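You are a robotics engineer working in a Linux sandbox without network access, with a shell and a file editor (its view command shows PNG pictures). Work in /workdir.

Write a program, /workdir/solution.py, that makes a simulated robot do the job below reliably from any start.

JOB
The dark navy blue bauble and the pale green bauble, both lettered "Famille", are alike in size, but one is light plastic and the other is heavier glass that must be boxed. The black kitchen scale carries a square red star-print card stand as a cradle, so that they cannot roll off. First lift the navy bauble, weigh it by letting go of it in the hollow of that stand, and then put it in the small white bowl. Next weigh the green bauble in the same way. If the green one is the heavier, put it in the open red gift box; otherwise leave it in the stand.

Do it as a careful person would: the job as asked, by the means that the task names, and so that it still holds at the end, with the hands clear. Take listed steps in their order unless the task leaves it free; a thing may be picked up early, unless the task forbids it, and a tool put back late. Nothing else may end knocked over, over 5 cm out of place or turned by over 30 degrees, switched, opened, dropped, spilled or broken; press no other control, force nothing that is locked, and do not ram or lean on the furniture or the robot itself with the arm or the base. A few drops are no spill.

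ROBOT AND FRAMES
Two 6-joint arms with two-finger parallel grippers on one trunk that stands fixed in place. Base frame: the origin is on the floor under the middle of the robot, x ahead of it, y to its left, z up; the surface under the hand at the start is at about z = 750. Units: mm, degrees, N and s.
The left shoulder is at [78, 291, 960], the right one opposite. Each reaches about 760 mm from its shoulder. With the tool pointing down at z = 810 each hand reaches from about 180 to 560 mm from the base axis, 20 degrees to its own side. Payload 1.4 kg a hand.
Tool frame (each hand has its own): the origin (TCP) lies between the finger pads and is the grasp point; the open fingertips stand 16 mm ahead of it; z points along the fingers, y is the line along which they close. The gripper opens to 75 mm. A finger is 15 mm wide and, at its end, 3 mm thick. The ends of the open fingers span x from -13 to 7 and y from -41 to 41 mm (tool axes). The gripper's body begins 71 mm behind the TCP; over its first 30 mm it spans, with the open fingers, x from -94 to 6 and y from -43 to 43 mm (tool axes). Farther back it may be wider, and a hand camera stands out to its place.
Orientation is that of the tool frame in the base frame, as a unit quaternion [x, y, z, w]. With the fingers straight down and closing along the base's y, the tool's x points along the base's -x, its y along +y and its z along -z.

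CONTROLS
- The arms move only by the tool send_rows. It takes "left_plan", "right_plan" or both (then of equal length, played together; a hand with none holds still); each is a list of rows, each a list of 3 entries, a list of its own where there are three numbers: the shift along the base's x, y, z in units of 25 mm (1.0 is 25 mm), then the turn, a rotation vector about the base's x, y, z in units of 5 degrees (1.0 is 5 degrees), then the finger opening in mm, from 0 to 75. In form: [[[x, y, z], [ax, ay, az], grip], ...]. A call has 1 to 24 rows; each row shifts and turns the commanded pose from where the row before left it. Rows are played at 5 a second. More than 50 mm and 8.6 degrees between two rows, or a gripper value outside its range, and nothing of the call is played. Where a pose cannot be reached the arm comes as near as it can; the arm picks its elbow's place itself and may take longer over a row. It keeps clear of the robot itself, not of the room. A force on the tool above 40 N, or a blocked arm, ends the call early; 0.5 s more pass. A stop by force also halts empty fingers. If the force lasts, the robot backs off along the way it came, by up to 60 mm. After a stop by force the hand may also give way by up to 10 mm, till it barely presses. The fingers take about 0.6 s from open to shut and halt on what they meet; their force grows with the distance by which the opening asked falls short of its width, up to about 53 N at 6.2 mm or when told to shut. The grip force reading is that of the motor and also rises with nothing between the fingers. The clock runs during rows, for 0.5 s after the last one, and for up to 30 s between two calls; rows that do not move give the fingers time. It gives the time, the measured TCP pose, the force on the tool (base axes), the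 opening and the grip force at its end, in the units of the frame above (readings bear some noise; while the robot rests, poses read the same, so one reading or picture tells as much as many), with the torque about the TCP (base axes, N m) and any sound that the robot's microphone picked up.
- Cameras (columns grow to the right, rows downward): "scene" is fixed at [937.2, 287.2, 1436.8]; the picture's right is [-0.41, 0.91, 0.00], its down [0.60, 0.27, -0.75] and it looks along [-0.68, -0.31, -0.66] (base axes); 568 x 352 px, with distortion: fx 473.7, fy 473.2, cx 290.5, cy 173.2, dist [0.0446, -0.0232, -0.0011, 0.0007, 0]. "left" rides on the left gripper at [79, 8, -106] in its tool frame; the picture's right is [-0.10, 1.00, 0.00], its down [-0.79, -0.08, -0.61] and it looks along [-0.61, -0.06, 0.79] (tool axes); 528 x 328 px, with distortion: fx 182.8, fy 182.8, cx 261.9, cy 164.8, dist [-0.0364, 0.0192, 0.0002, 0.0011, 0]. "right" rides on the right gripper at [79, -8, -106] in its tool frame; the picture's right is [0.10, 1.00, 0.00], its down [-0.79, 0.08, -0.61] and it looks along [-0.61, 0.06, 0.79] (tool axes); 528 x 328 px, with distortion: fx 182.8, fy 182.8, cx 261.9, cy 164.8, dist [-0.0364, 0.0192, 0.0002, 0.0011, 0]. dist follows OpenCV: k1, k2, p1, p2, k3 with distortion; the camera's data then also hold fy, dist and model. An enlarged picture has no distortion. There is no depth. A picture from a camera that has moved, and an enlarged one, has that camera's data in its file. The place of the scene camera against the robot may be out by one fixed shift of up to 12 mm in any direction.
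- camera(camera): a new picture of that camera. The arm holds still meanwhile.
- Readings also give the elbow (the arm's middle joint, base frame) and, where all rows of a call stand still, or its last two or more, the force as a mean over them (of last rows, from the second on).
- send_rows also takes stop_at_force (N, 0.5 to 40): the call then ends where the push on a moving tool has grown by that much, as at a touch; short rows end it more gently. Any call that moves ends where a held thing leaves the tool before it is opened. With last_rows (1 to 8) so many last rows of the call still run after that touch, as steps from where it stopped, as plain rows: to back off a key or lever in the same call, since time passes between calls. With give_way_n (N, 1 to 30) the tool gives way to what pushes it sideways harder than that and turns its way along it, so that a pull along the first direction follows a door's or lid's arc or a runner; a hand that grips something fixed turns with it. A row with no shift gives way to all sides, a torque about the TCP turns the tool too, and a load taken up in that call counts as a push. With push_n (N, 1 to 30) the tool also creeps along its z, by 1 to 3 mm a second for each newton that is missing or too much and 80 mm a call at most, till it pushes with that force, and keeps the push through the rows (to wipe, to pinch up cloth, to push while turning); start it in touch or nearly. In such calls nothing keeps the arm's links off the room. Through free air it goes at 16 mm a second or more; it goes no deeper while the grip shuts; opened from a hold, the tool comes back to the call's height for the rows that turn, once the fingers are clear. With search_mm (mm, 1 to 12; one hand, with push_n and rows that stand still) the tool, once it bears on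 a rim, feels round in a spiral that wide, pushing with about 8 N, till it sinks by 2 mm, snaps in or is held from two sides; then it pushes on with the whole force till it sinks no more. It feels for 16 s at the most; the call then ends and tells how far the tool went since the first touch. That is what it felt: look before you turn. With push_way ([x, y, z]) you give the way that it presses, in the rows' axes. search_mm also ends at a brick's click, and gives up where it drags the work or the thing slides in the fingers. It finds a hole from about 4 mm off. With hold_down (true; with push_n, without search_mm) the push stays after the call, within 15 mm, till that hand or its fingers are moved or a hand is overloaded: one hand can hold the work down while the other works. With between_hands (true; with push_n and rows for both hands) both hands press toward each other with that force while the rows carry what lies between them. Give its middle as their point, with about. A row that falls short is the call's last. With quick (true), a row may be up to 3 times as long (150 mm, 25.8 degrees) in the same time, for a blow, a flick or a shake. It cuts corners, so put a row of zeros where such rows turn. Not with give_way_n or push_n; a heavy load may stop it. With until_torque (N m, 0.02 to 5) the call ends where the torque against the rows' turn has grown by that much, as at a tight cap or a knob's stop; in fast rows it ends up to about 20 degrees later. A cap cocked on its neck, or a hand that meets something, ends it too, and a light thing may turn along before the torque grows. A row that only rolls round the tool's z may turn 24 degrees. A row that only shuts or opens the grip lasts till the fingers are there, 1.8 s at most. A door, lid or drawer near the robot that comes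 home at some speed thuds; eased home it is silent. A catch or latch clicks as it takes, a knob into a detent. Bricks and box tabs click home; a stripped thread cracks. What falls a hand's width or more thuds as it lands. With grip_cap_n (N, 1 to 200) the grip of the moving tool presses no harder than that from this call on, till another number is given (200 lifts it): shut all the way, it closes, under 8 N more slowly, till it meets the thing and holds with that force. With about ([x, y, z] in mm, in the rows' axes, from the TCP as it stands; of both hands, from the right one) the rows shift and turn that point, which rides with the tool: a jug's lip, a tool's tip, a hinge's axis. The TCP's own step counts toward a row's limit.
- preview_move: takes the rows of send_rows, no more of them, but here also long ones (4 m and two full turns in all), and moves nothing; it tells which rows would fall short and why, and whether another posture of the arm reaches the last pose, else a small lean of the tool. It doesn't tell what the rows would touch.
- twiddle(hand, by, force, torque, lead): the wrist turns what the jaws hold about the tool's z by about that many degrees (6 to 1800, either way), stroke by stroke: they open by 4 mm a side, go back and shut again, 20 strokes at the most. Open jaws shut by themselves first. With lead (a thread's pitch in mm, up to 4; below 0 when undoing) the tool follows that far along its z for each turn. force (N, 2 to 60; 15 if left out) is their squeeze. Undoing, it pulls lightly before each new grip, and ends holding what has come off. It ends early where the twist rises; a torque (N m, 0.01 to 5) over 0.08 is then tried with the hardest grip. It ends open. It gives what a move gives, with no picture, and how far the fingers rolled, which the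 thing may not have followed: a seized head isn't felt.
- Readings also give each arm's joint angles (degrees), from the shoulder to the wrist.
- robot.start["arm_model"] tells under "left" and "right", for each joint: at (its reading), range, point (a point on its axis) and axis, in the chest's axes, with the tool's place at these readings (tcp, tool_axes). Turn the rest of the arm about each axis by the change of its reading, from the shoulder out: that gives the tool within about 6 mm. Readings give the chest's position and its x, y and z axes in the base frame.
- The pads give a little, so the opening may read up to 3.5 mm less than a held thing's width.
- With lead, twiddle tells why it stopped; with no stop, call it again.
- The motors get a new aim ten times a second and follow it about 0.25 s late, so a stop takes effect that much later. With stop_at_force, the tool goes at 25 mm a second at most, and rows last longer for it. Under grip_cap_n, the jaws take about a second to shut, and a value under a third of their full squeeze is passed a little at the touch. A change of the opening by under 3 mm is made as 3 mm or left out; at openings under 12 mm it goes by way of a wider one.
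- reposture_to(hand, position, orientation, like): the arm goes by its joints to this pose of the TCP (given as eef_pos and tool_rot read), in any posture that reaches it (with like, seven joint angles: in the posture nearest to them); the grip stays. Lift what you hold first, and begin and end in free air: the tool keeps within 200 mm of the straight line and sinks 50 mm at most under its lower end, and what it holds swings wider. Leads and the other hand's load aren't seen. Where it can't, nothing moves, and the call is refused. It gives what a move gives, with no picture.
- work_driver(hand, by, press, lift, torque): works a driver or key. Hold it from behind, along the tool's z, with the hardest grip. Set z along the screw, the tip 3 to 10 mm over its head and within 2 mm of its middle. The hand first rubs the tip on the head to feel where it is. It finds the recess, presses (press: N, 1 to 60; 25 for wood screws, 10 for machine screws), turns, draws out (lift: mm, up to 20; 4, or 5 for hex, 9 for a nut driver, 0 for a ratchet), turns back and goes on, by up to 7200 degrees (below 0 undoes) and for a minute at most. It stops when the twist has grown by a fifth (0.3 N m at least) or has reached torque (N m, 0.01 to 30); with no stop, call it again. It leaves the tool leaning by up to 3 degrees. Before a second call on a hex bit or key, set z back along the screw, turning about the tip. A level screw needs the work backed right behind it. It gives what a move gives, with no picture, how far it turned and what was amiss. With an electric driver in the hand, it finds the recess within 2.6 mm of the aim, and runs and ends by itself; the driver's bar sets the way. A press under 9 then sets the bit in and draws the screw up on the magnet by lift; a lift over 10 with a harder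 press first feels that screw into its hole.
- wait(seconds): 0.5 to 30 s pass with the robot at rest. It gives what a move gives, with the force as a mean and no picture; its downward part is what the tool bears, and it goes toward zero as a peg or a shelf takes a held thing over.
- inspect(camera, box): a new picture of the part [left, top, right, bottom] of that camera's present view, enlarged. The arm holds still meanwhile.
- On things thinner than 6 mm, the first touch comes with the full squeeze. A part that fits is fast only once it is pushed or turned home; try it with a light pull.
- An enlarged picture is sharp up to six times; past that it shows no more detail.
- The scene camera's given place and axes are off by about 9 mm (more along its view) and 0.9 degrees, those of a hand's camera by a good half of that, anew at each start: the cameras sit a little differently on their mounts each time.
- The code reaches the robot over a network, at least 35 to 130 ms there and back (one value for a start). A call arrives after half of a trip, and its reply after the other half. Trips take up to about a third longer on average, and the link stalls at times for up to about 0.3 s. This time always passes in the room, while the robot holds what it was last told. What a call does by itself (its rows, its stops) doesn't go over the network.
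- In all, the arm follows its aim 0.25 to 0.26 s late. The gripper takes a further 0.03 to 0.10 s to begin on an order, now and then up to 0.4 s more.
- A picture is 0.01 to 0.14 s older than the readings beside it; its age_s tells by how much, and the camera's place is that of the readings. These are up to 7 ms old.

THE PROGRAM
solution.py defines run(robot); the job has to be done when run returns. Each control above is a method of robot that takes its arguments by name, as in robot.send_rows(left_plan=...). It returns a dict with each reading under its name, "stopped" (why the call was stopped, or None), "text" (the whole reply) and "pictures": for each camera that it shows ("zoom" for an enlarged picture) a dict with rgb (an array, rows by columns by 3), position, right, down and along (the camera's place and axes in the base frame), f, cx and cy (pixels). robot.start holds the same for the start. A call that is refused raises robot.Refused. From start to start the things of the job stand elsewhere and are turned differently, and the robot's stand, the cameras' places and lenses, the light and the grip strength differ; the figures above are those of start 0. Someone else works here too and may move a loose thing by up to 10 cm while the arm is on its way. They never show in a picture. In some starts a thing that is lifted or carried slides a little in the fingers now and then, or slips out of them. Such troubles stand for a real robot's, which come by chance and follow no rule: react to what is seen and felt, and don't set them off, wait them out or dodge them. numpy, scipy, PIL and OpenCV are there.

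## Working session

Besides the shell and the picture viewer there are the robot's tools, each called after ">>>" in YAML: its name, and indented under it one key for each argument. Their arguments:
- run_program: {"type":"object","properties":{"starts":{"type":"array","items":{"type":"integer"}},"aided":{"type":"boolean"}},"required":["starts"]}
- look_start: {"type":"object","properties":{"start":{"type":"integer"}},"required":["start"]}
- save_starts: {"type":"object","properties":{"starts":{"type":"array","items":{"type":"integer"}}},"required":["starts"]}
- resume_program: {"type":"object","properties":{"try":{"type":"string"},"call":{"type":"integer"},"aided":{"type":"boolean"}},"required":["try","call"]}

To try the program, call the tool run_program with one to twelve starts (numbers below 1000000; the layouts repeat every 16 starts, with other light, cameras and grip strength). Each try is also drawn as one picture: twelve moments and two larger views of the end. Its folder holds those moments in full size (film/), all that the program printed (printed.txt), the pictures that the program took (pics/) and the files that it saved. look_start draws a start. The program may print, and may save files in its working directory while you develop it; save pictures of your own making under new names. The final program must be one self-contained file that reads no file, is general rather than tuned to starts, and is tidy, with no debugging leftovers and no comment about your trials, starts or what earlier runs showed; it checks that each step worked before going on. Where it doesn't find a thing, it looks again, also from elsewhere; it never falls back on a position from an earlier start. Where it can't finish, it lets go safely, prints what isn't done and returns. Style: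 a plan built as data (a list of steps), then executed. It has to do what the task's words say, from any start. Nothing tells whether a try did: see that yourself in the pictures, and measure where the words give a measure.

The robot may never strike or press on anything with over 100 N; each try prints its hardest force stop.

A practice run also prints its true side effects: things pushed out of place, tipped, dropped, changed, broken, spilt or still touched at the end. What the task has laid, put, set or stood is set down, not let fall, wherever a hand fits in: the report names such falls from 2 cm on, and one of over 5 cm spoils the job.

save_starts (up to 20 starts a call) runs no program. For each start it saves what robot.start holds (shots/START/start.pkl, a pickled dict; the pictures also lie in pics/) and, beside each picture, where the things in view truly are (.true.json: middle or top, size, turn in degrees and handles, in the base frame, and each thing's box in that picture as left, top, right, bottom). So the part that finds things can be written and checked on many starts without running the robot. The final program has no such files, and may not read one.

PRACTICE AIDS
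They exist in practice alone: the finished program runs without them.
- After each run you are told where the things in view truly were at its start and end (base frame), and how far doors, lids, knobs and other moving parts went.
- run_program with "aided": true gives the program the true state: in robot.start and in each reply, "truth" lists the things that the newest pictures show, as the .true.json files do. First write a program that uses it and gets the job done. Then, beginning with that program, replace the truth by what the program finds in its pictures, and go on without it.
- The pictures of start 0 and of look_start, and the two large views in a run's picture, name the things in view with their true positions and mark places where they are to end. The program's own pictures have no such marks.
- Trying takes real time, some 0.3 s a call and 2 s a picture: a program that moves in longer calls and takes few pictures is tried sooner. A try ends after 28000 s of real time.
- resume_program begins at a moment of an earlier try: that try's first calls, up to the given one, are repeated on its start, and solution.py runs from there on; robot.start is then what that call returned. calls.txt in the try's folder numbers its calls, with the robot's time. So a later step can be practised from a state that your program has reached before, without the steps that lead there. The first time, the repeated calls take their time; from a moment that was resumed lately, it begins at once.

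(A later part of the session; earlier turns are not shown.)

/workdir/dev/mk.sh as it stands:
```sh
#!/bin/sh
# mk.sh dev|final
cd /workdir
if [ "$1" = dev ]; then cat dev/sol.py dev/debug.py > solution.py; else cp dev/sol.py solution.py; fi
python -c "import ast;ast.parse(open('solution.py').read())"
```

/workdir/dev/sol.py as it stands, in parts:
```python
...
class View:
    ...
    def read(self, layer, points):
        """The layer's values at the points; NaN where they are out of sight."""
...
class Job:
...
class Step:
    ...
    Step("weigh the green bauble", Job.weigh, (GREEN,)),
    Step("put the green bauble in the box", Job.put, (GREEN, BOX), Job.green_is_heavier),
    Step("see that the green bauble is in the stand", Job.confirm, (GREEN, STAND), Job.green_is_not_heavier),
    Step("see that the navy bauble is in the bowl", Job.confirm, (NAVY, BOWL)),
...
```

View /workdir/dev/m1.png

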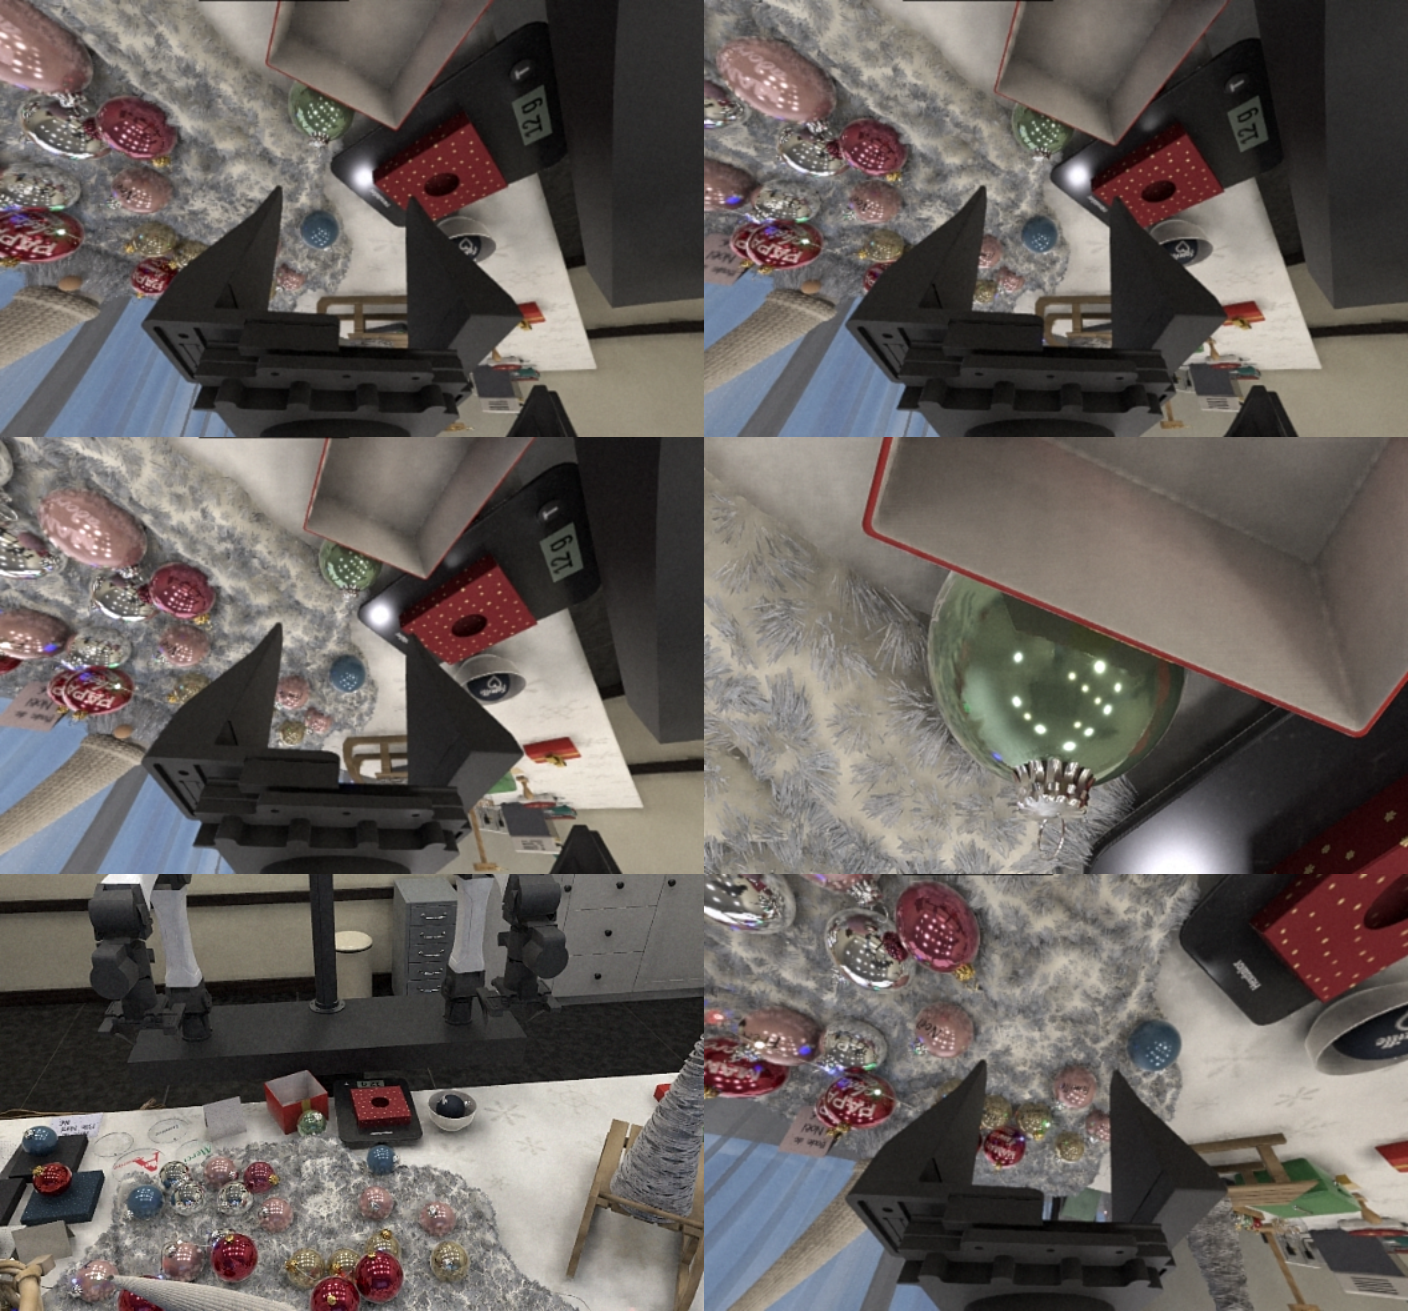

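```bash
cd /workdir; python - <<'E'
p='dev/sol.py'; s=open(p).read()
def rep(a,b):
    global s
    assert s.count(a)==1,a
    s=s.replace(a,b)
rep('''Step("put the green bauble in the box", Job.put''','''Step("put the green bauble, if heavier, in the box", Job.put''')
rep('''Step("see that the green bauble is in the stand", Job.confirm''','''Step("leave the green bauble, if not, in the stand", Job.confirm''')
open(p,'w').write(s)
E
sh dev/mk.sh dev; cat dev/brief.sh; python -c "
import random
random.seed(5)
print([16*random.randrange(100,62000)+k for k in range(16)])"
```

```text
#!/bin/sh
# brief.sh runprefix : the lines that matter
for d in /workdir/runs/$1*; do echo "== $(basename $d)"; grep -E "INJECTED|!!|Setback|Giving|Not done|shows|sees_in False|failed|none near|Traceback|Error" $d/printed.txt | cut -c1-200 | head -${2:-14}; done
[654752, 269441, 779410, 377539, 835412, 725589, 989830, 883991, 777432, 685305, 968730, 557387, 32012, 882781, 489854, 815263]
```

>>> run_program:
  starts: [654752,269441,779410,377539,835412,725589,989830,883991]

```text
start 654752: the program ran to its end; ended at 296 s after 293 calls; force stops 0; side effects: none; picture: runs/037_start654752/film.png
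truly, at the start (base frame, mm): bauble middle [541.0, -47.0, 814.0], turned -27.0 degrees; red star-print card stand top [381.0, 81.0, 785.0], turned -93.0 degrees; bead bowl top [368.0, 269.0, 754.0], turned 99.0 degrees; bauble middle [642.0, -45.0, 801.0], turned -32.0 degrees; gift box top [373.0, -99.0, 754.0], turned -7.0 degrees; star-print card stand middle [381.0, 81.0, 781.0], turned -90.0 degrees; gift box middle [373.0, -99.0, 786.0], turned -7.0 degrees; kitchen scale middle [363.0, 80.0, 761.0], turned -90.0 degrees; christmas disc price card middle [377.0, -234.0, 787.0], turned -72.0 degrees; weighing bowl middle [368.0, 269.0, 774.0], turned 99.0 degrees; kitchen scale tare button middle [277.0, 26.0, 774.0], slid to -0.0 (shut 0.0, open 2.0); bauble cap middle [564.0, 101.0, 795.0], turned -25.0 degrees; bauble middle [549.0, 70.0, 786.0], turned -25.0 degrees; acrylic disc middle [444.0, -287.0, 751.0], turned -52.0 degrees; bauble cap middle [557.0, -15.0, 823.0], turned -27.0 degrees; acrylic disc middle [367.0, -353.0, 751.0], turned -60.0 degrees
truly, at the end (base frame, mm): bauble middle [368.0, 269.0, 784.0], turned -30.0 degrees; red star-print card stand top [379.0, 85.0, 784.0], turned -93.0 degrees; bead bowl top [369.0, 270.0, 754.0], turned 101.0 degrees; bauble middle [389.0, -101.0, 782.0], turned -67.0 degrees; bauble cap middle [386.0, 301.0, 790.0], turned -30.0 degrees; weighing bowl middle [369.0, 270.0, 774.0], turned 101.0 degrees; christmas disc price card middle [377.0, -234.0, 787.0], turned -72.0 degrees; acrylic disc middle [367.0, -353.0, 751.0], turned -60.0 degrees; wooden peg middle [263.0, -413.0, 746.0], turned -90.0 degrees; acrylic disc middle [444.0, -287.0, 751.0], turned -52.0 degrees; acrylic disc middle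 [400.0, -456.0, 751.0], turned -70.0 degrees; acrylic disc middle [469.0, -391.0, 751.0], turned -62.0 degrees; eighteen euro price card middle [335.0, -548.0, 753.0], turned -86.0 degrees; gift box middle [373.0, -100.0, 786.0], turned -7.0 degrees; star-print card stand middle [379.0, 85.0, 781.0], turned -90.0 degrees; bauble cap middle [443.0, -579.0, 830.0], turned -56.0 degrees
truly, parts that move: kitchen scale tare button slides from 0 (shut) to 2 (open) mm: -0 at the start, -0 to -0 on the way, -0 at the end

start 269441: the program ran to its end; ended at 290 s after 286 calls; force stops 0; side effects: none; picture: runs/037_start269441/film.png
truly, at the start (base frame, mm): bauble middle [491.0, -47.0, 814.0], turned -27.0 degrees; red star-print card stand top [331.0, 81.0, 785.0], turned -93.0 degrees; bead bowl top [299.0, 285.0, 754.0], turned -68.0 degrees; bauble middle [592.0, -45.0, 801.0], turned -32.0 degrees; gift box top [340.0, -109.0, 754.0], turned 86.0 degrees; gift box middle [340.0, -109.0, 786.0], turned 86.0 degrees; christmas disc price card middle [327.0, -234.0, 787.0], turned -72.0 degrees; weighing bowl middle [299.0, 285.0, 774.0], turned -68.0 degrees; star-print card stand middle [331.0, 81.0, 781.0], turned -90.0 degrees; kitchen scale middle [313.0, 80.0, 761.0], turned -90.0 degrees; kitchen scale tare button middle [227.0, 26.0, 774.0], slid to -0.0 (shut 0.0, open 2.0); bauble cap middle [507.0, -15.0, 823.0], turned -27.0 degrees; bauble cap middle [514.0, 101.0, 795.0], turned -25.0 degrees; bauble middle [520.0, -153.0, 787.0], turned -32.0 degrees; bauble middle [499.0, 70.0, 786.0], turned -25.0 degrees; bauble cap middle [523.0, -193.0, 797.0], turned -33.0 degrees
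truly, at the end (base frame, mm): bauble middle [299.0, 285.0, 784.0], turned -28.0 degrees; red star-print card stand top [327.0, 84.0, 784.0], turned -92.0 degrees; bead bowl top [299.0, 285.0, 754.0], turned -68.0 degrees; bauble middle [346.0, -110.0, 782.0], turned -64.0 degrees; gift box top [340.0, -109.0, 754.0], turned 86.0 degrees; bauble cap middle [316.0, 317.0, 789.0], turned -28.0 degrees; weighing bowl middle [299.0, 285.0, 774.0], turned -68.0 degrees; christmas disc price card middle [327.0, -234.0, 787.0], turned -72.0 degrees; acrylic disc middle [317.0, -353.0, 751.0], turned -60.0 degrees; wooden peg middle [213.0, -413.0, 746.0], turned -90.0 degrees; acrylic disc middle [394.0, -287.0, 751.0], turned -52.0 degrees; acrylic disc middle [350.0, -456.0, 751.0], turned -70.0 degrees; acrylic disc middle [419.0, -391.0, 751.0], turned -62.0 degrees; bauble middle [504.0, -303.0, 789.0], turned -36.0 degrees; gift box middle [340.0, -109.0, 786.0], turned 86.0 degrees; bauble middle [503.0, -223.0, 790.0], turned -33.0 degrees
truly, parts that move: kitchen scale tare button slides from 0 (shut) to 2 (open) mm: -0 at the start, -0 to -0 on the way, -0 at the end

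start 779410: the program ran to its end; ended at 355 s after 349 calls; force stops 0; side effects: none; picture: runs/037_start779410/film.png
truly, at the start (base frame, mm): bauble middle [491.0, -47.0, 814.0], turned -27.0 degrees; red star-print card stand top [331.0, 81.0, 785.0], turned -93.0 degrees; bead bowl top [304.0, 298.0, 754.0], turned 104.0 degrees; bauble middle [592.0, -45.0, 801.0], turned -32.0 degrees; gift box top [345.0, -97.0, 754.0], turned -94.0 degrees; star-print card stand middle [331.0, 81.0, 781.0], turned -90.0 degrees; gift box middle [345.0, -97.0, 786.0], turned -94.0 degrees; kitchen scale middle [313.0, 80.0, 761.0], turned -90.0 degrees; christmas disc price card middle [327.0, -234.0, 787.0], turned -72.0 degrees; kitchen scale tare button middle [227.0, 26.0, 774.0], slid to -0.0 (shut 0.0, open 2.0); weighing bowl middle [304.0, 298.0, 774.0], turned 104.0 degrees; bauble cap middle [514.0, 101.0, 795.0], turned -25.0 degrees; bauble middle [499.0, 70.0, 786.0], turned -25.0 degrees; bauble middle [520.0, -153.0, 787.0], turned -32.0 degrees; bauble middle [503.0, -223.0, 790.0], turned -33.0 degrees; bauble cap middle [523.0, -193.0, 797.0], turned -33.0 degrees
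truly, at the end (base frame, mm): bauble middle [303.0, 298.0, 783.0], turned -28.0 degrees; red star-print card stand top [329.0, 86.0, 784.0], turned -93.0 degrees; bead bowl top [305.0, 301.0, 754.0], turned 103.0 degrees; bauble middle [358.0, -97.0, 782.0], turned -70.0 degrees; gift box top [345.0, -97.0, 754.0], turned -94.0 degrees; bauble cap middle [318.0, 330.0, 774.0], turned -28.0 degrees; weighing bowl middle [305.0, 301.0, 774.0], turned 103.0 degrees; christmas disc price card middle [327.0, -234.0, 787.0], turned -72.0 degrees; acrylic disc middle [317.0, -353.0, 751.0], turned -60.0 degrees; wooden peg middle [213.0, -413.0, 746.0], turned -90.0 degrees; acrylic disc middle [394.0, -287.0, 751.0], turned -52.0 degrees; acrylic disc middle [350.0, -456.0, 751.0], turned -70.0 degrees; acrylic disc middle [419.0, -391.0, 751.0], turned -62.0 degrees; bauble middle [504.0, -303.0, 789.0], turned -36.0 degrees; bauble middle [503.0, -223.0, 790.0], turned -33.0 degrees; bauble cap middle [526.0, -273.0, 795.0], turned -36.0 degrees
truly, parts that move: kitchen scale tare button slides from 0 (shut) to 2 (open) mm: -0 at the start, -0 to -0 on the way, -0 at the end

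start 377539: the program ran to its end; ended at 288 s after 278 calls; force stops 0; side effects: none; picture: runs/037_start377539/film.png
truly, at the start (base frame, mm): bauble middle [441.0, -47.0, 814.0], turned -27.0 degrees; red star-print card stand top [281.0, 81.0, 785.0], turned -93.0 degrees; bead bowl top [310.0, 233.0, 754.0], turned 5.0 degrees; bauble middle [542.0, -45.0, 801.0], turned -32.0 degrees; gift box top [245.0, -85.0, 754.0], turned -67.0 degrees; bauble cap middle [464.0, 101.0, 795.0], turned -25.0 degrees; weighing bowl middle [310.0, 233.0, 774.0], turned 5.0 degrees; star-print card stand middle [281.0, 81.0, 781.0], turned -90.0 degrees; bauble cap middle [343.0, -579.0, 830.0], turned -56.0 degrees; bauble middle [449.0, 70.0, 786.0], turned -25.0 degrees; bauble middle [329.0, -572.0, 797.0], turned -56.0 degrees; acrylic disc middle [300.0, -456.0, 751.0], turned -70.0 degrees; kitchen scale middle [263.0, 80.0, 761.0], turned -90.0 degrees; acrylic disc middle [267.0, -353.0, 751.0], turned -60.0 degrees; bauble cap middle [449.0, -531.0, 831.0], turned -60.0 degrees; eighteen euro price card middle [235.0, -548.0, 753.0], turned -86.0 degrees
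truly, at the end (base frame, mm): bauble middle [305.0, 230.0, 783.0], turned -5.0 degrees; red star-print card stand top [279.0, 82.0, 785.0], turned -94.0 degrees; bead bowl top [310.0, 233.0, 754.0], turned 5.0 degrees; bauble middle [228.0, -72.0, 782.0], turned 56.0 degrees; gift box top [245.0, -85.0, 754.0], turned -67.0 degrees; christmas disc price card middle [277.0, -234.0, 787.0], turned -72.0 degrees; bauble cap middle [308.0, 266.0, 774.0], turned -5.0 degrees; weighing bowl middle [310.0, 233.0, 774.0], turned 5.0 degrees; acrylic disc middle [267.0, -353.0, 751.0], turned -60.0 degrees; acrylic disc middle [344.0, -287.0, 751.0], turned -52.0 degrees; acrylic disc middle [369.0, -391.0, 751.0], turned -62.0 degrees; bauble middle [454.0, -303.0, 789.0], turned -36.0 degrees; acrylic disc middle [300.0, -456.0, 751.0], turned -70.0 degrees; bauble cap middle [476.0, -273.0, 795.0], turned -36.0 degrees; wooden peg middle [163.0, -413.0, 746.0], turned -90.0 degrees; bauble middle [453.0, -223.0, 790.0], turned -33.0 degrees
truly, parts that move: kitchen scale tare button slides from 0 (shut) to 2 (open) mm: -0 at the start, -0 to -0 on the way, -0 at the end

start 835412: the program ran to its end; ended at 385 s after 382 calls; force stops 0; side effects: none; picture: runs/037_start835412/film.png
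truly, at the start (base frame, mm): bauble middle [541.0, -47.0, 814.0], turned -27.0 degrees; red star-print card stand top [381.0, 81.0, 785.0], turned -93.0 degrees; bead bowl top [348.0, 286.0, 754.0], turned 122.0 degrees; bauble middle [642.0, -45.0, 801.0], turned -32.0 degrees; gift box top [335.0, -79.0, 754.0], turned -82.0 degrees; weighing bowl middle [348.0, 286.0, 774.0], turned 122.0 degrees; star-print card stand middle [381.0, 81.0, 781.0], turned -90.0 degrees; kitchen scale middle [363.0, 80.0, 761.0], turned -90.0 degrees; wooden peg middle [263.0, -413.0, 746.0], turned -90.0 degrees; bauble cap middle [564.0, 101.0, 795.0], turned -25.0 degrees; bauble cap middle [443.0, -579.0, 830.0], turned -56.0 degrees; eighteen euro price card middle [335.0, -548.0, 753.0], turned -86.0 degrees; acrylic disc middle [400.0, -456.0, 751.0], turned -70.0 degrees; acrylic disc middle [367.0, -353.0, 751.0], turned -60.0 degrees; bauble middle [429.0, -572.0, 797.0], turned -56.0 degrees; bauble middle [549.0, 70.0, 786.0], turned -25.0 degrees
truly, at the end (base frame, mm): bauble middle [348.0, 288.0, 785.0], turned -27.0 degrees; red star-print card stand top [380.0, 84.0, 784.0], turned -93.0 degrees; bead bowl top [348.0, 286.0, 754.0], turned 122.0 degrees; bauble middle [347.0, -81.0, 782.0], turned -99.0 degrees; gift box top [335.0, -79.0, 754.0], turned -82.0 degrees; bauble cap middle [363.0, 320.0, 795.0], turned -27.0 degrees; weighing bowl middle [348.0, 286.0, 774.0], turned 122.0 degrees; christmas disc price card middle [377.0, -234.0, 787.0], turned -72.0 degrees; acrylic disc middle [367.0, -353.0, 751.0], turned -60.0 degrees; wooden peg middle [263.0, -413.0, 746.0], turned -90.0 degrees; acrylic disc middle [444.0, -287.0, 751.0], turned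 -52.0 degrees; acrylic disc middle [400.0, -456.0, 751.0], turned -70.0 degrees; acrylic disc middle [469.0, -391.0, 751.0], turned -62.0 degrees; eighteen euro price card middle [335.0, -548.0, 753.0], turned -86.0 degrees; gift box middle [335.0, -79.0, 786.0], turned -82.0 degrees; star-print card stand middle [380.0, 84.0, 781.0], turned -90.0 degrees
truly, parts that move: kitchen scale tare button slides from 0 (shut) to 2 (open) mm: -0 at the start, -0 to -0 on the way, -0 at the end

start 725589: the program ran to its end; ended at 289 s after 287 calls; force stops 0; side effects: none; picture: runs/037_start725589/film.png
truly, at the start (base frame, mm): bauble middle [491.0, -46.0, 814.0], turned -27.0 degrees; red star-print card stand top [331.0, 81.0, 785.0], turned -93.0 degrees; bead bowl top [337.0, 268.0, 754.0], turned -38.0 degrees; bauble middle [592.0, -45.0, 801.0], turned -32.0 degrees; gift box top [304.0, -105.0, 754.0], turned 29.0 degrees; star-print card stand middle [331.0, 81.0, 781.0], turned -90.0 degrees; kitchen scale middle [313.0, 80.0, 761.0], turned -90.0 degrees; weighing bowl middle [337.0, 268.0, 774.0], turned -38.0 degrees; gift box middle [304.0, -105.0, 786.0], turned 29.0 degrees; bauble cap middle [514.0, 101.0, 795.0], turned -25.0 degrees; christmas disc price card middle [327.0, -234.0, 787.0], turned -72.0 degrees; bauble middle [499.0, 70.0, 786.0], turned -25.0 degrees; kitchen scale tare button middle [227.0, 26.0, 774.0], slid to -0.0 (shut 0.0, open 2.0); bauble cap middle [507.0, -15.0, 823.0], turned -27.0 degrees; bauble middle [520.0, -153.0, 787.0], turned -32.0 degrees; bauble middle [503.0, -223.0, 790.0], turned -33.0 degrees
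truly, at the end (base frame, mm): bauble middle [334.0, 268.0, 783.0], turned -29.0 degrees; red star-print card stand top [326.0, 85.0, 784.0], turned -95.0 degrees; bead bowl top [337.0, 269.0, 754.0], turned -39.0 degrees; bauble middle [310.0, -102.0, 782.0], turned -31.0 degrees; gift box top [304.0, -105.0, 754.0], turned 29.0 degrees; bauble cap middle [351.0, 300.0, 774.0], turned -30.0 degrees; christmas disc price card middle [327.0, -234.0, 787.0], turned -72.0 degrees; weighing bowl middle [337.0, 269.0, 774.0], turned -39.0 degrees; acrylic disc middle [317.0, -353.0, 751.0], turned -60.0 degrees; wooden peg middle [213.0, -413.0, 746.0], turned -90.0 degrees; acrylic disc middle [394.0, -287.0, 751.0], turned -52.0 degrees; acrylic disc middle [350.0, -456.0, 751.0], turned -70.0 degrees; acrylic disc middle [419.0, -391.0, 751.0], turned -62.0 degrees; bauble middle [504.0, -303.0, 789.0], turned -36.0 degrees; gift box middle [304.0, -105.0, 786.0], turned 29.0 degrees; bauble middle [503.0, -223.0, 790.0], turned -33.0 degrees
truly, parts that move: kitchen scale tare button slides from 0 (shut) to 2 (open) mm: -0 at the start, -0 to -0 on the way, -0 at the end

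start 989830: the program ran to its end; ended at 299 s after 287 calls; force stops 0; side effects: none; picture: runs/037_start989830/film.png
truly, at the start (base frame, mm): bauble middle [491.0, -47.0, 814.0], turned -27.0 degrees; red star-print card stand top [331.0, 81.0, 785.0], turned -93.0 degrees; bead bowl top [321.0, 270.0, 754.0], turned 87.0 degrees; bauble middle [592.0, -45.0, 801.0], turned -32.0 degrees; gift box top [308.0, -106.0, 754.0], turned 171.0 degrees; gift box middle [308.0, -106.0, 786.0], turned 171.0 degrees; christmas disc price card middle [327.0, -234.0, 787.0], turned -72.0 degrees; star-print card stand middle [331.0, 81.0, 781.0], turned -90.0 degrees; kitchen scale middle [313.0, 80.0, 761.0], turned -90.0 degrees; weighing bowl middle [321.0, 270.0, 774.0], turned 87.0 degrees; kitchen scale tare button middle [227.0, 26.0, 774.0], slid to -0.0 (shut 0.0, open 2.0); bauble cap middle [507.0, -15.0, 823.0], turned -27.0 degrees; bauble middle [520.0, -153.0, 787.0], turned -32.0 degrees; bauble cap middle [523.0, -193.0, 797.0], turned -33.0 degrees; bauble middle [503.0, -223.0, 790.0], turned -33.0 degrees; bauble cap middle [538.0, -123.0, 794.0], turned -32.0 degrees
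truly, at the end (base frame, mm): bauble middle [315.0, 270.0, 783.0], turned -13.0 degrees; red star-print card stand top [330.0, 80.0, 785.0], turned -94.0 degrees; bead bowl top [322.0, 272.0, 754.0], turned 87.0 degrees; bauble middle [327.0, -108.0, 783.0], turned -69.0 degrees; bauble cap middle [324.0, 305.0, 775.0], turned -13.0 degrees; weighing bowl middle [322.0, 272.0, 774.0], turned 87.0 degrees; christmas disc price card middle [327.0, -234.0, 787.0], turned -72.0 degrees; acrylic disc middle [317.0, -353.0, 751.0], turned -60.0 degrees; wooden peg middle [213.0, -413.0, 746.0], turned -90.0 degrees; acrylic disc middle [394.0, -287.0, 751.0], turned -52.0 degrees; acrylic disc middle [350.0, -456.0, 751.0], turned -70.0 degrees; acrylic disc middle [419.0, -391.0, 751.0], turned -62.0 degrees; bauble middle [504.0, -303.0, 789.0], turned -36.0 degrees; gift box middle [308.0, -106.0, 786.0], turned 172.0 degrees; bauble middle [503.0, -223.0, 790.0], turned -33.0 degrees; bauble cap middle [526.0, -273.0, 795.0], turned -36.0 degrees
truly, parts that move: kitchen scale tare button slides from 0 (shut) to 2 (open) mm: -0 at the start, -0 to -0 on the way, -0 at the end

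start 883991: the program ran to its end; ended at 297 s after 304 calls; force stops 0; side effects: none; picture: runs/037_start883991/film.png
truly, at the start (base frame, mm): bauble middle [491.0, -96.0, 814.0], turned -27.0 degrees; red star-print card stand top [331.0, 31.0, 785.0], turned -93.0 degrees; bead bowl top [306.0, 210.0, 754.0], turned 101.0 degrees; bauble middle [592.0, -95.0, 801.0], turned -32.0 degrees; gift box top [312.0, -161.0, 754.0], turned 88.0 degrees; gift box middle [312.0, -161.0, 786.0], turned 88.0 degrees; christmas disc price card middle [327.0, -284.0, 787.0], turned -72.0 degrees; star-print card stand middle [331.0, 31.0, 781.0], turned -90.0 degrees; weighing bowl middle [306.0, 210.0, 774.0], turned 101.0 degrees; kitchen scale middle [313.0, 30.0, 761.0], turned -90.0 degrees; bauble middle [520.0, -203.0, 787.0], turned -32.0 degrees; bauble middle [503.0, -273.0, 790.0], turned -33.0 degrees; bauble cap middle [523.0, -243.0, 797.0], turned -33.0 degrees; bauble cap middle [507.0, -65.0, 823.0], turned -27.0 degrees; kitchen scale tare button middle [227.0, -24.0, 774.0], slid to -0.0 (shut 0.0, open 2.0); bauble cap middle [538.0, -173.0, 794.0], turned -32.0 degrees
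truly, at the end (base frame, mm): bauble middle [307.0, 214.0, 785.0], turned -26.0 degrees; red star-print card stand top [329.0, 30.0, 785.0], turned -93.0 degrees; bead bowl top [306.0, 210.0, 754.0], turned 101.0 degrees; bauble middle [322.0, -158.0, 782.0], turned -58.0 degrees; gift box top [312.0, -161.0, 754.0], turned 88.0 degrees; christmas disc price card middle [327.0, -284.0, 787.0], turned -72.0 degrees; bauble cap middle [322.0, 246.0, 797.0], turned -26.0 degrees; weighing bowl middle [306.0, 210.0, 774.0], turned 101.0 degrees; acrylic disc middle [317.0, -403.0, 751.0], turned -60.0 degrees; acrylic disc middle [394.0, -337.0, 751.0], turned -52.0 degrees; gift box middle [312.0, -161.0, 786.0], turned 88.0 degrees; wooden peg middle [213.0, -463.0, 746.0], turned -90.0 degrees; acrylic disc middle [419.0, -441.0, 751.0], turned -62.0 degrees; bauble cap middle [340.0, -135.0, 760.0], turned -58.0 degrees; bauble middle [504.0, -353.0, 789.0], turned -36.0 degrees; acrylic disc middle [350.0, -506.0, 751.0], turned -70.0 degrees
truly, parts that move: kitchen scale tare button slides from 0 (shut) to 2 (open) mm: -0 at the start, -0 to -0 on the way, -0 at the end
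```

```bash
cd /workdir; sh dev/brief.sh 037; python dev/gstat.py 037
```

```text
== 037_start269441
With the navy bauble the scale shows 24 g.
With the green bauble the scale shows 28 g.
== 037_start377539
With the navy bauble the scale shows 24 g.
With the green bauble the scale shows 28 g.
== 037_start654752
With the navy bauble the scale shows 24 g.
With the green bauble the scale shows 28 g.
== 037_start725589
With the navy bauble the scale shows 24 g.
With the green bauble the scale shows 28 g.
== 037_start779410
   [13] spot navy bauble: none near (array([ 300., -220.,  795.]),)
   [16] spot navy bauble: none near (array([300., -60., 795.]),)
   [20] spot navy bauble: none near (array([300., 100., 795.]),)
   [23] spot navy bauble: none near (array([300., 280., 795.]),)
   [27] spot navy bauble: none near (array([ 450., -220.,  795.]),)
With the navy bauble the scale shows 24 g.
   [165] spot green bauble: none near (array([ 758., -298.,  802.]),)
   [168] spot green bauble: none near (array([ 728., -256.,  802.]),)
   [171] spot green bauble: none near (array([ 300., -220.,  795.]),)
   [174] spot green bauble: none near (array([300., -60., 795.]),)
   [178] spot green bauble: none near (array([300., 100., 795.]),)
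   [181] spot green bauble: none near (array([300., 280., 795.]),)
   [185] spot green bauble: none near (array([ 450., -220.,  795.]),)
With the green bauble the scale shows 28 g.
== 037_start835412
With the navy bauble the scale shows 24 g.
With the green bauble the scale shows 28 g.
Setback while trying to put the green bauble, if heavier, in the box: the fingers did not close well on the green bauble.
   [330] spot gift box: none near (array([354., -52., 822.]),)
   [336] spot gift box: none near (array([354., -52., 822.]),)
   [339] spot gift box: none near (array([ 530., -148.,  822.]),)
   [342] spot gift box: none near (array([554., -84., 822.]),)
== 037_start883991
With the navy bauble the scale shows 24 g.
With the green bauble the scale shows 28 g.
== 037_start989830
With the navy bauble the scale shows 24 g.
With the green bauble the scale shows 28 g.
navy 16 track [-4.  -0.1  6.4] [0.9 0.8 0.6] first [-3.2 -0.4  4.9  7. ] [1.3 0.3 0.9 0.4] last [-2.9 -0.2  5.3  7.1] [1.5 0.4 0.9 0.5]
  z first [3.6 3.6 3.9 4.1 4.1 4.2 4.9 5.  5.  5.3 5.4 5.5 5.5 5.8 6.4 6.6]
  z last [3.6 3.7 4.2 4.8 5.1 5.1 5.3 5.3 5.3 5.5 5.6 5.6 5.9 6.  6.4 6.9]
  min force [5.9 6.1 6.3 6.4 6.5 6.5 6.5 6.6 6.7 6.8 6.8 6.8 7.  7.  7.  7.3]
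green 17 track [-4.3 -0.4  7.2] [1.1 0.8 1.3] first [-4.6  0.1  6.8  6.7] [2.2 0.7 2.8 0.7] last [-3.9 -0.1  5.8  6.6] [2.7 0.4 2.6 1.1]
  z first [ 1.8  3.   4.3  4.5  4.9  5.1  5.2  5.4  6.4  7.7  7.9  8.3  8.7  8.8  9.8 11.5 11.8]
  z last [0.9 1.8 2.8 4.1 4.1 4.2 4.4 5.1 5.2 6.9 7.2 7.2 7.2 7.7 9.7 9.7 9.8]
  min force [3.9 4.7 5.6 5.7 5.8 6.  6.3 6.5 6.6 6.6 6.8 7.  7.  7.  7.1 7.2 8. ]
037_start377539 green [-3.9, -0.6, 8.5] -4 0 10 | -5 0 10 | -1 -0 5 | -1 -1 4 F 7.1
037_start654752 green [-4.4, 0.4, 5.4] -5 -0 8 | -4 0 7 | -4 -0 4 F 6.3
037_start835412 green [-5.6, 0.0, 6.6] -2 -2 5 | -3 -2 6 | -6 0 10 | -6 0 10 F 8.0
037_start883991 green [-4.6, -1.0, 8.2] -6 0 8 | -6 1 8 | -2 0 10 | -2 0 10 F 5.8
037_start989830 green [-4.0, -0.6, 8.0] -1 0 12 | -2 0 12 | 1 1 12 | 2 0 10 F 6.0
037_start989830 green [-2.4, 0.3, 7.7] -5 0 12 | -4 0 11 | -4 0 7 F 6.6
```

```bash
cd /workdir; grep -n -A32 "fingers did not close" runs/037_start835412/printed.txt | cut -c1-190; grep -n -B14 "fingers did not close" runs/037_start835412/printed.txt | cut -c1-190; echo; grep -n "survey\|calib\|spot" runs/037_start779410/printed.txt | cut -c1-190 | head -24; ls runs/037_start779410/pics | grep scene.png | tr '\n' ' '; echo; ls runs/037_start835412/pics | grep png | tail -32 | tr '\n' ' '
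```

```text
139:Setback while trying to put the green bauble, if heavier, in the box: the fingers did not close well on the green bauble.
140-   posture right [383.5  91.  813.1] (50, 20)
141-       glide [ 0.  0. 48.] -> [ -2 -3 -46] [ 1  0 -25] [ 0  0 -14] [0 0 0] lead [ 1.2  1.4 11.2]
142-   [297 292.7] spot r green bau [380.8  89.2 818. ] sup 1.00 tool [29.3 -0.8 96.2] true None
143-   posture right [380.8  89.2 818. ] (69, 20)
144-   [301 294.9] spot r green bau [382.5  92.8 812.9] sup 1.00 tool [ 22.4  -1.6 103.8] true None
145-       glide [ -2.2 -10.7 -47.9] -> [ 1 8 32] [ 1 5 24] [ 1 3 12] [-1 0 -1] lead [2.2 0.  6.4]
146-   [306 300.6] track r green bau [381.6  91.1 816.3] sup 1.00 tool [-4.9 -0.5 58.4] true None
147-       glide [  4.1   9.5 -27. ] -> [ 0 -4 27] [2 1 1] [ 0 -1 -3] [-1 -1 -3] [1 0 1] lead [-1.8  0.3 -3.5]
148-   [312 307.5] track r green bau [380.   91.9 816.3] sup 0.99 tool [-2.7  2.4 30.8] true None
149-       glide [  0.4   7.3 -22.3] -> [-1 -6 12] [-1 0 -1] lead [-0.6  3.  -3.4]
150-   [315 310.3] track r green bau [379.4  92.6 816.6] sup 0.99 tool [-5.6  0.   6.6] true None
151-       fingers 67.0 -> 66.8/0.1
152-       fingers 64.6 -> 63.7/0.1       fingers 61.5 -> 60.8/0.2       fingers 58.6 -> 59.2/8.1
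153-     grasp [-2.4 -1.9  5.1] fit [-2.4 -1.9  5.1] sup 1.00 gap 59.2 ff 8.1
154-       glide [ 0.  0. 48.] -> [ -2 -2 -44] [ 0  0 -29] [ 0  0 -13] [ 0 -1 -2] [0 0 1] lead [ 0.1  2.7 11.8]
155-     grasp [-3.2 -1.9  5.7] fit [-3.2 -1.9  5.7] sup 1.00 gap 59.2 ff 8.7
156-   posture right [354. -52. 822.] (69, 14)
157-   [330] spot gift box: none near (array([354., -52., 822.]),)
158-   survey gift box [354. -52. 822.] [ 530. -148.  822.] [554. -84. 822.]
159-   posture right [354. -52. 822.] (0, 14)
160-   [336] spot gift box: none near (array([354., -52., 822.]),)
161-   posture right [ 530. -148.  822.] (0, 20)
162-   [339] spot gift box: none near (array([ 530., -148.,  822.]),)
163-   posture right [554. -84. 822.] (0, 28)
164-   [342] spot gift box: none near (array([554., -84., 822.]),)
165-   posture right [ 300. -220.  795.] (15, 14)
166-   [346 344.3] spot r gift box [327.7 -74.7 819.7] sup 1.00 off [ -22.2 -143.6   81.6]
167-   posture right [327.5 -74.4 793.7] (12, 14)
168-   [350 347.3] spot r gift box [333.5 -75.2 819.4] sup 1.00 off [-3.8  1.3 98.4]
169-       glide [  3.8  -1.3 -52.4] -> [-2 3 45] [-2 1 25] [-2 1 14] [ 0 0 -1] lead [ 0.6 -3.5 -4.2]
170-     grasp [-5.9  0.1  9.7] fit [-5.9  0.1  9.7] sup 0.99 gap 59.2 ff 8.0
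171-   [356 353.3] track r gift box [335.  -77.2 819.8] sup 1.00 off [ 2.6  3.7 41.4]
125-       glide [ 7.4  1.2 -9.1] -> [-3 -4 -4] [2 2 0] [2 1 0] [ 0 0 -2] lead [-1.  -2.9 -1.3]
126-   [268 263.8] track r green bau [382.2  89.3 813.5] sup 1.00 tool [-2.5 -2.  21.7] true None
127-       glide [-3.1 -3.6  6.7] -> [-1 -2 -8] [-2 -3 -3] [1 2 5] [1 1 3] lead [-0.3 -0.8  1.7]
128-   [273 268.9] track r green bau [384.3  92.8 809.3] sup 1.00 tool [-3.5  1.8 36.6] true None
129-       glide [ 1.2  2.5 -6.8] -> [-1 -1 6] [0 0 1] lead [ 0.2 -0.2 -5.2]
130-   [276 271.4] track r green bau [381.2  89.8 813.5] sup 1.00 tool [-0.8 -1.7 24.7] true None
131-       glide [  3.9  -0.2 -17.2] -> [-1 2 11] [-1 2 1] lead [ 0.3 -4.2 -7.8]
132-   [279 274.3] track r green bau [384.3  91.4 812.2] sup 0.98 tool [-6.3 -1.7 10.5] true None
133-       glide [ 3.7 -0.2 -1.9] -> [-1 -4 -3] [ 2 0 -1] lead [ 0.  -1.1 -3.4]
134-   [282 276.7] track r green bau [383.5  91.  813.1] sup 0.97 tool [-2.5  0.3  4.9] true None
135-       fingers 67.0 -> 67.0/0.1
136-       fingers 64.8 -> 64.1/0.0       fingers 61.9 -> 61.0/0.1       fingers 58.8 -> 58.9/4.7
137-     grasp [-2.8  0.6  1.8] fit [-2.8  0.6  1.8] sup 1.00 gap 58.9 ff 4.7
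138-       fingers 75.0 -> 74.9/0.0
139:Setback while trying to put the green bauble, if heavier, in the box: the fingers did not close well on the green bauble.

1:   calib right [-2.5 -2.9  8.1] 1.0 [1.0, 1.0, 0.98]
2:   calib left [-0.9  5.8  2. ] 1.0 [1.07, 1.0, 0.9]
3:   survey red card stand [314.  76. 791.] [330.  12. 791.] [266. 100. 791.]
4:   survey white bowl [290.  293.  798.5] [752.  419.  798.5] [569.  236.  798.5]
5:   survey gift box [ 330. -108.  822.] [ 266. -108.  822.] [770. -76. 822.]
7:   survey navy bauble
9:   [13] spot navy bauble: none near (array([ 300., -220.,  795.]),)
11:   [16] spot navy bauble: none near (array([300., -60., 795.]),)
13:   [20] spot navy bauble: none near (array([300., 100., 795.]),)
15:   [23] spot navy bauble: none near (array([300., 280., 795.]),)
17:   [27] spot navy bauble: none near (array([ 450., -220.,  795.]),)
19:   [31 32.0] spot r navy baub [492.8 -49.6 809.9] sup 1.00 tool [-18.7 -11.1 105.1] true None
21:   [35 33.8] spot r navy baub [493.3 -49.8 810.1] sup 1.00 tool [ 22.1  -1.5 103.6] true None
36:   [68 68.3] spot r red card  [333.3  79.4 794.1] sup 1.00 off [-15.4  -8.1 106.8]
38:   [72 69.9] spot r red card  [335.5  78.8 793.7] sup 1.00 off [ -5.7  -5.6 107.8]
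56:   [105 106.2] spot l navy baub [331.8  82.5 811.3] sup 1.00 tool [ 27.7  -3.2 104.4] true None
58:   [109 110.3] spot l navy baub [326.5  83.7 811.2] sup 1.00 tool [ 28.    3.6 100.3] true None
71:   [136 139.0] spot l white bow [302.5 297.5 792.4] sup 0.99 off [ -8.5  -3.4 108.3]
73:   [140 140.7] spot l white bow [302.1 297.7 793.1] sup 1.00 off [ -2.8   0.8 106.8]
85:   survey green bauble [ 758. -298.  802.] [ 728. -256.  802.]
87:   [165] spot green bauble: none near (array([ 758., -298.,  802.]),)
89:   [168] spot green bauble: none near (array([ 728., -256.,  802.]),)
91:   [171] spot green bauble: none near (array([ 300., -220.,  795.]),)
93:   [174] spot green bauble: none near (array([300., -60., 795.]),)
000_scene.png 008_scene.png 009_scene.png 010_scene.png 011_scene.png 187_scene.png 
307_zoom.png 310_zoom.png 313_zoom.png 316_zoom.png 322_zoom.png 331_right.png 332_zoom.png 336_right.png 337_zoom.png 342_zoom.png 348_zoom.png 352_zoom.png 357_zoom.png 364_zoom.png 368_right.png 370_scene.png 373_right.png 374_zoom.png 377_right.png 380_right.png 383_right.png 384_zoom.png 387_right.png 388_zoom.png 394_zoom.png 395_zoom.png 399_zoom.png 400_zoom.png 404_zoom.png 407_zoom.png 417_zoom.png 421_zoom.png 
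```

```bash
cd /workdir; python - <<'E'
import cv2,numpy as np,glob
fs=['runs/037_start779410/pics/011_scene.png','runs/037_start835412/pics/370_scene.png']+[f'runs/037_start835412/pics/{n}.png' for n in ('368_right','373_right','374_zoom','383_right')]
ims=[cv2.resize(cv2.imread(f),(704,437)) for f in fs]
cv2.imwrite('dev/m1.png',np.vstack([np.hstack(ims[i:i+2]) for i in range(0,len(ims),2)]))
E
ls dev shots | head -80
```

```text
dev:
brief.sh
col.py
collect1.py
collect2.py
common.py
debug.py
exp1.py
exp2.py
fits.py
gstat.py
inj.sh
inject.py
kin.py
lcd.pkl
logtile.py
m1.png
m2.png
m3.png
mk.sh
mont.py
offl.py
percep.py
sol.py
t_ba.py
t_ball.py
t_col.py
t_fing.py
t_fing2.py
t_gly.py
t_gr.py
t_gr2.py
t_gr3.py
t_gr4.py
t_gr5.py
t_lcd.py
t_lcd2.py
t_maps.py
t_ocr.py
t_plat.py
t_plat2.py
t_scene.py
t_tall.py
t_tgt.py
tile.py
trace.py

shots:
0
1
10
11
12
13
14
15
16
17
18
19
2
3
4
5
6
7
8
9
```

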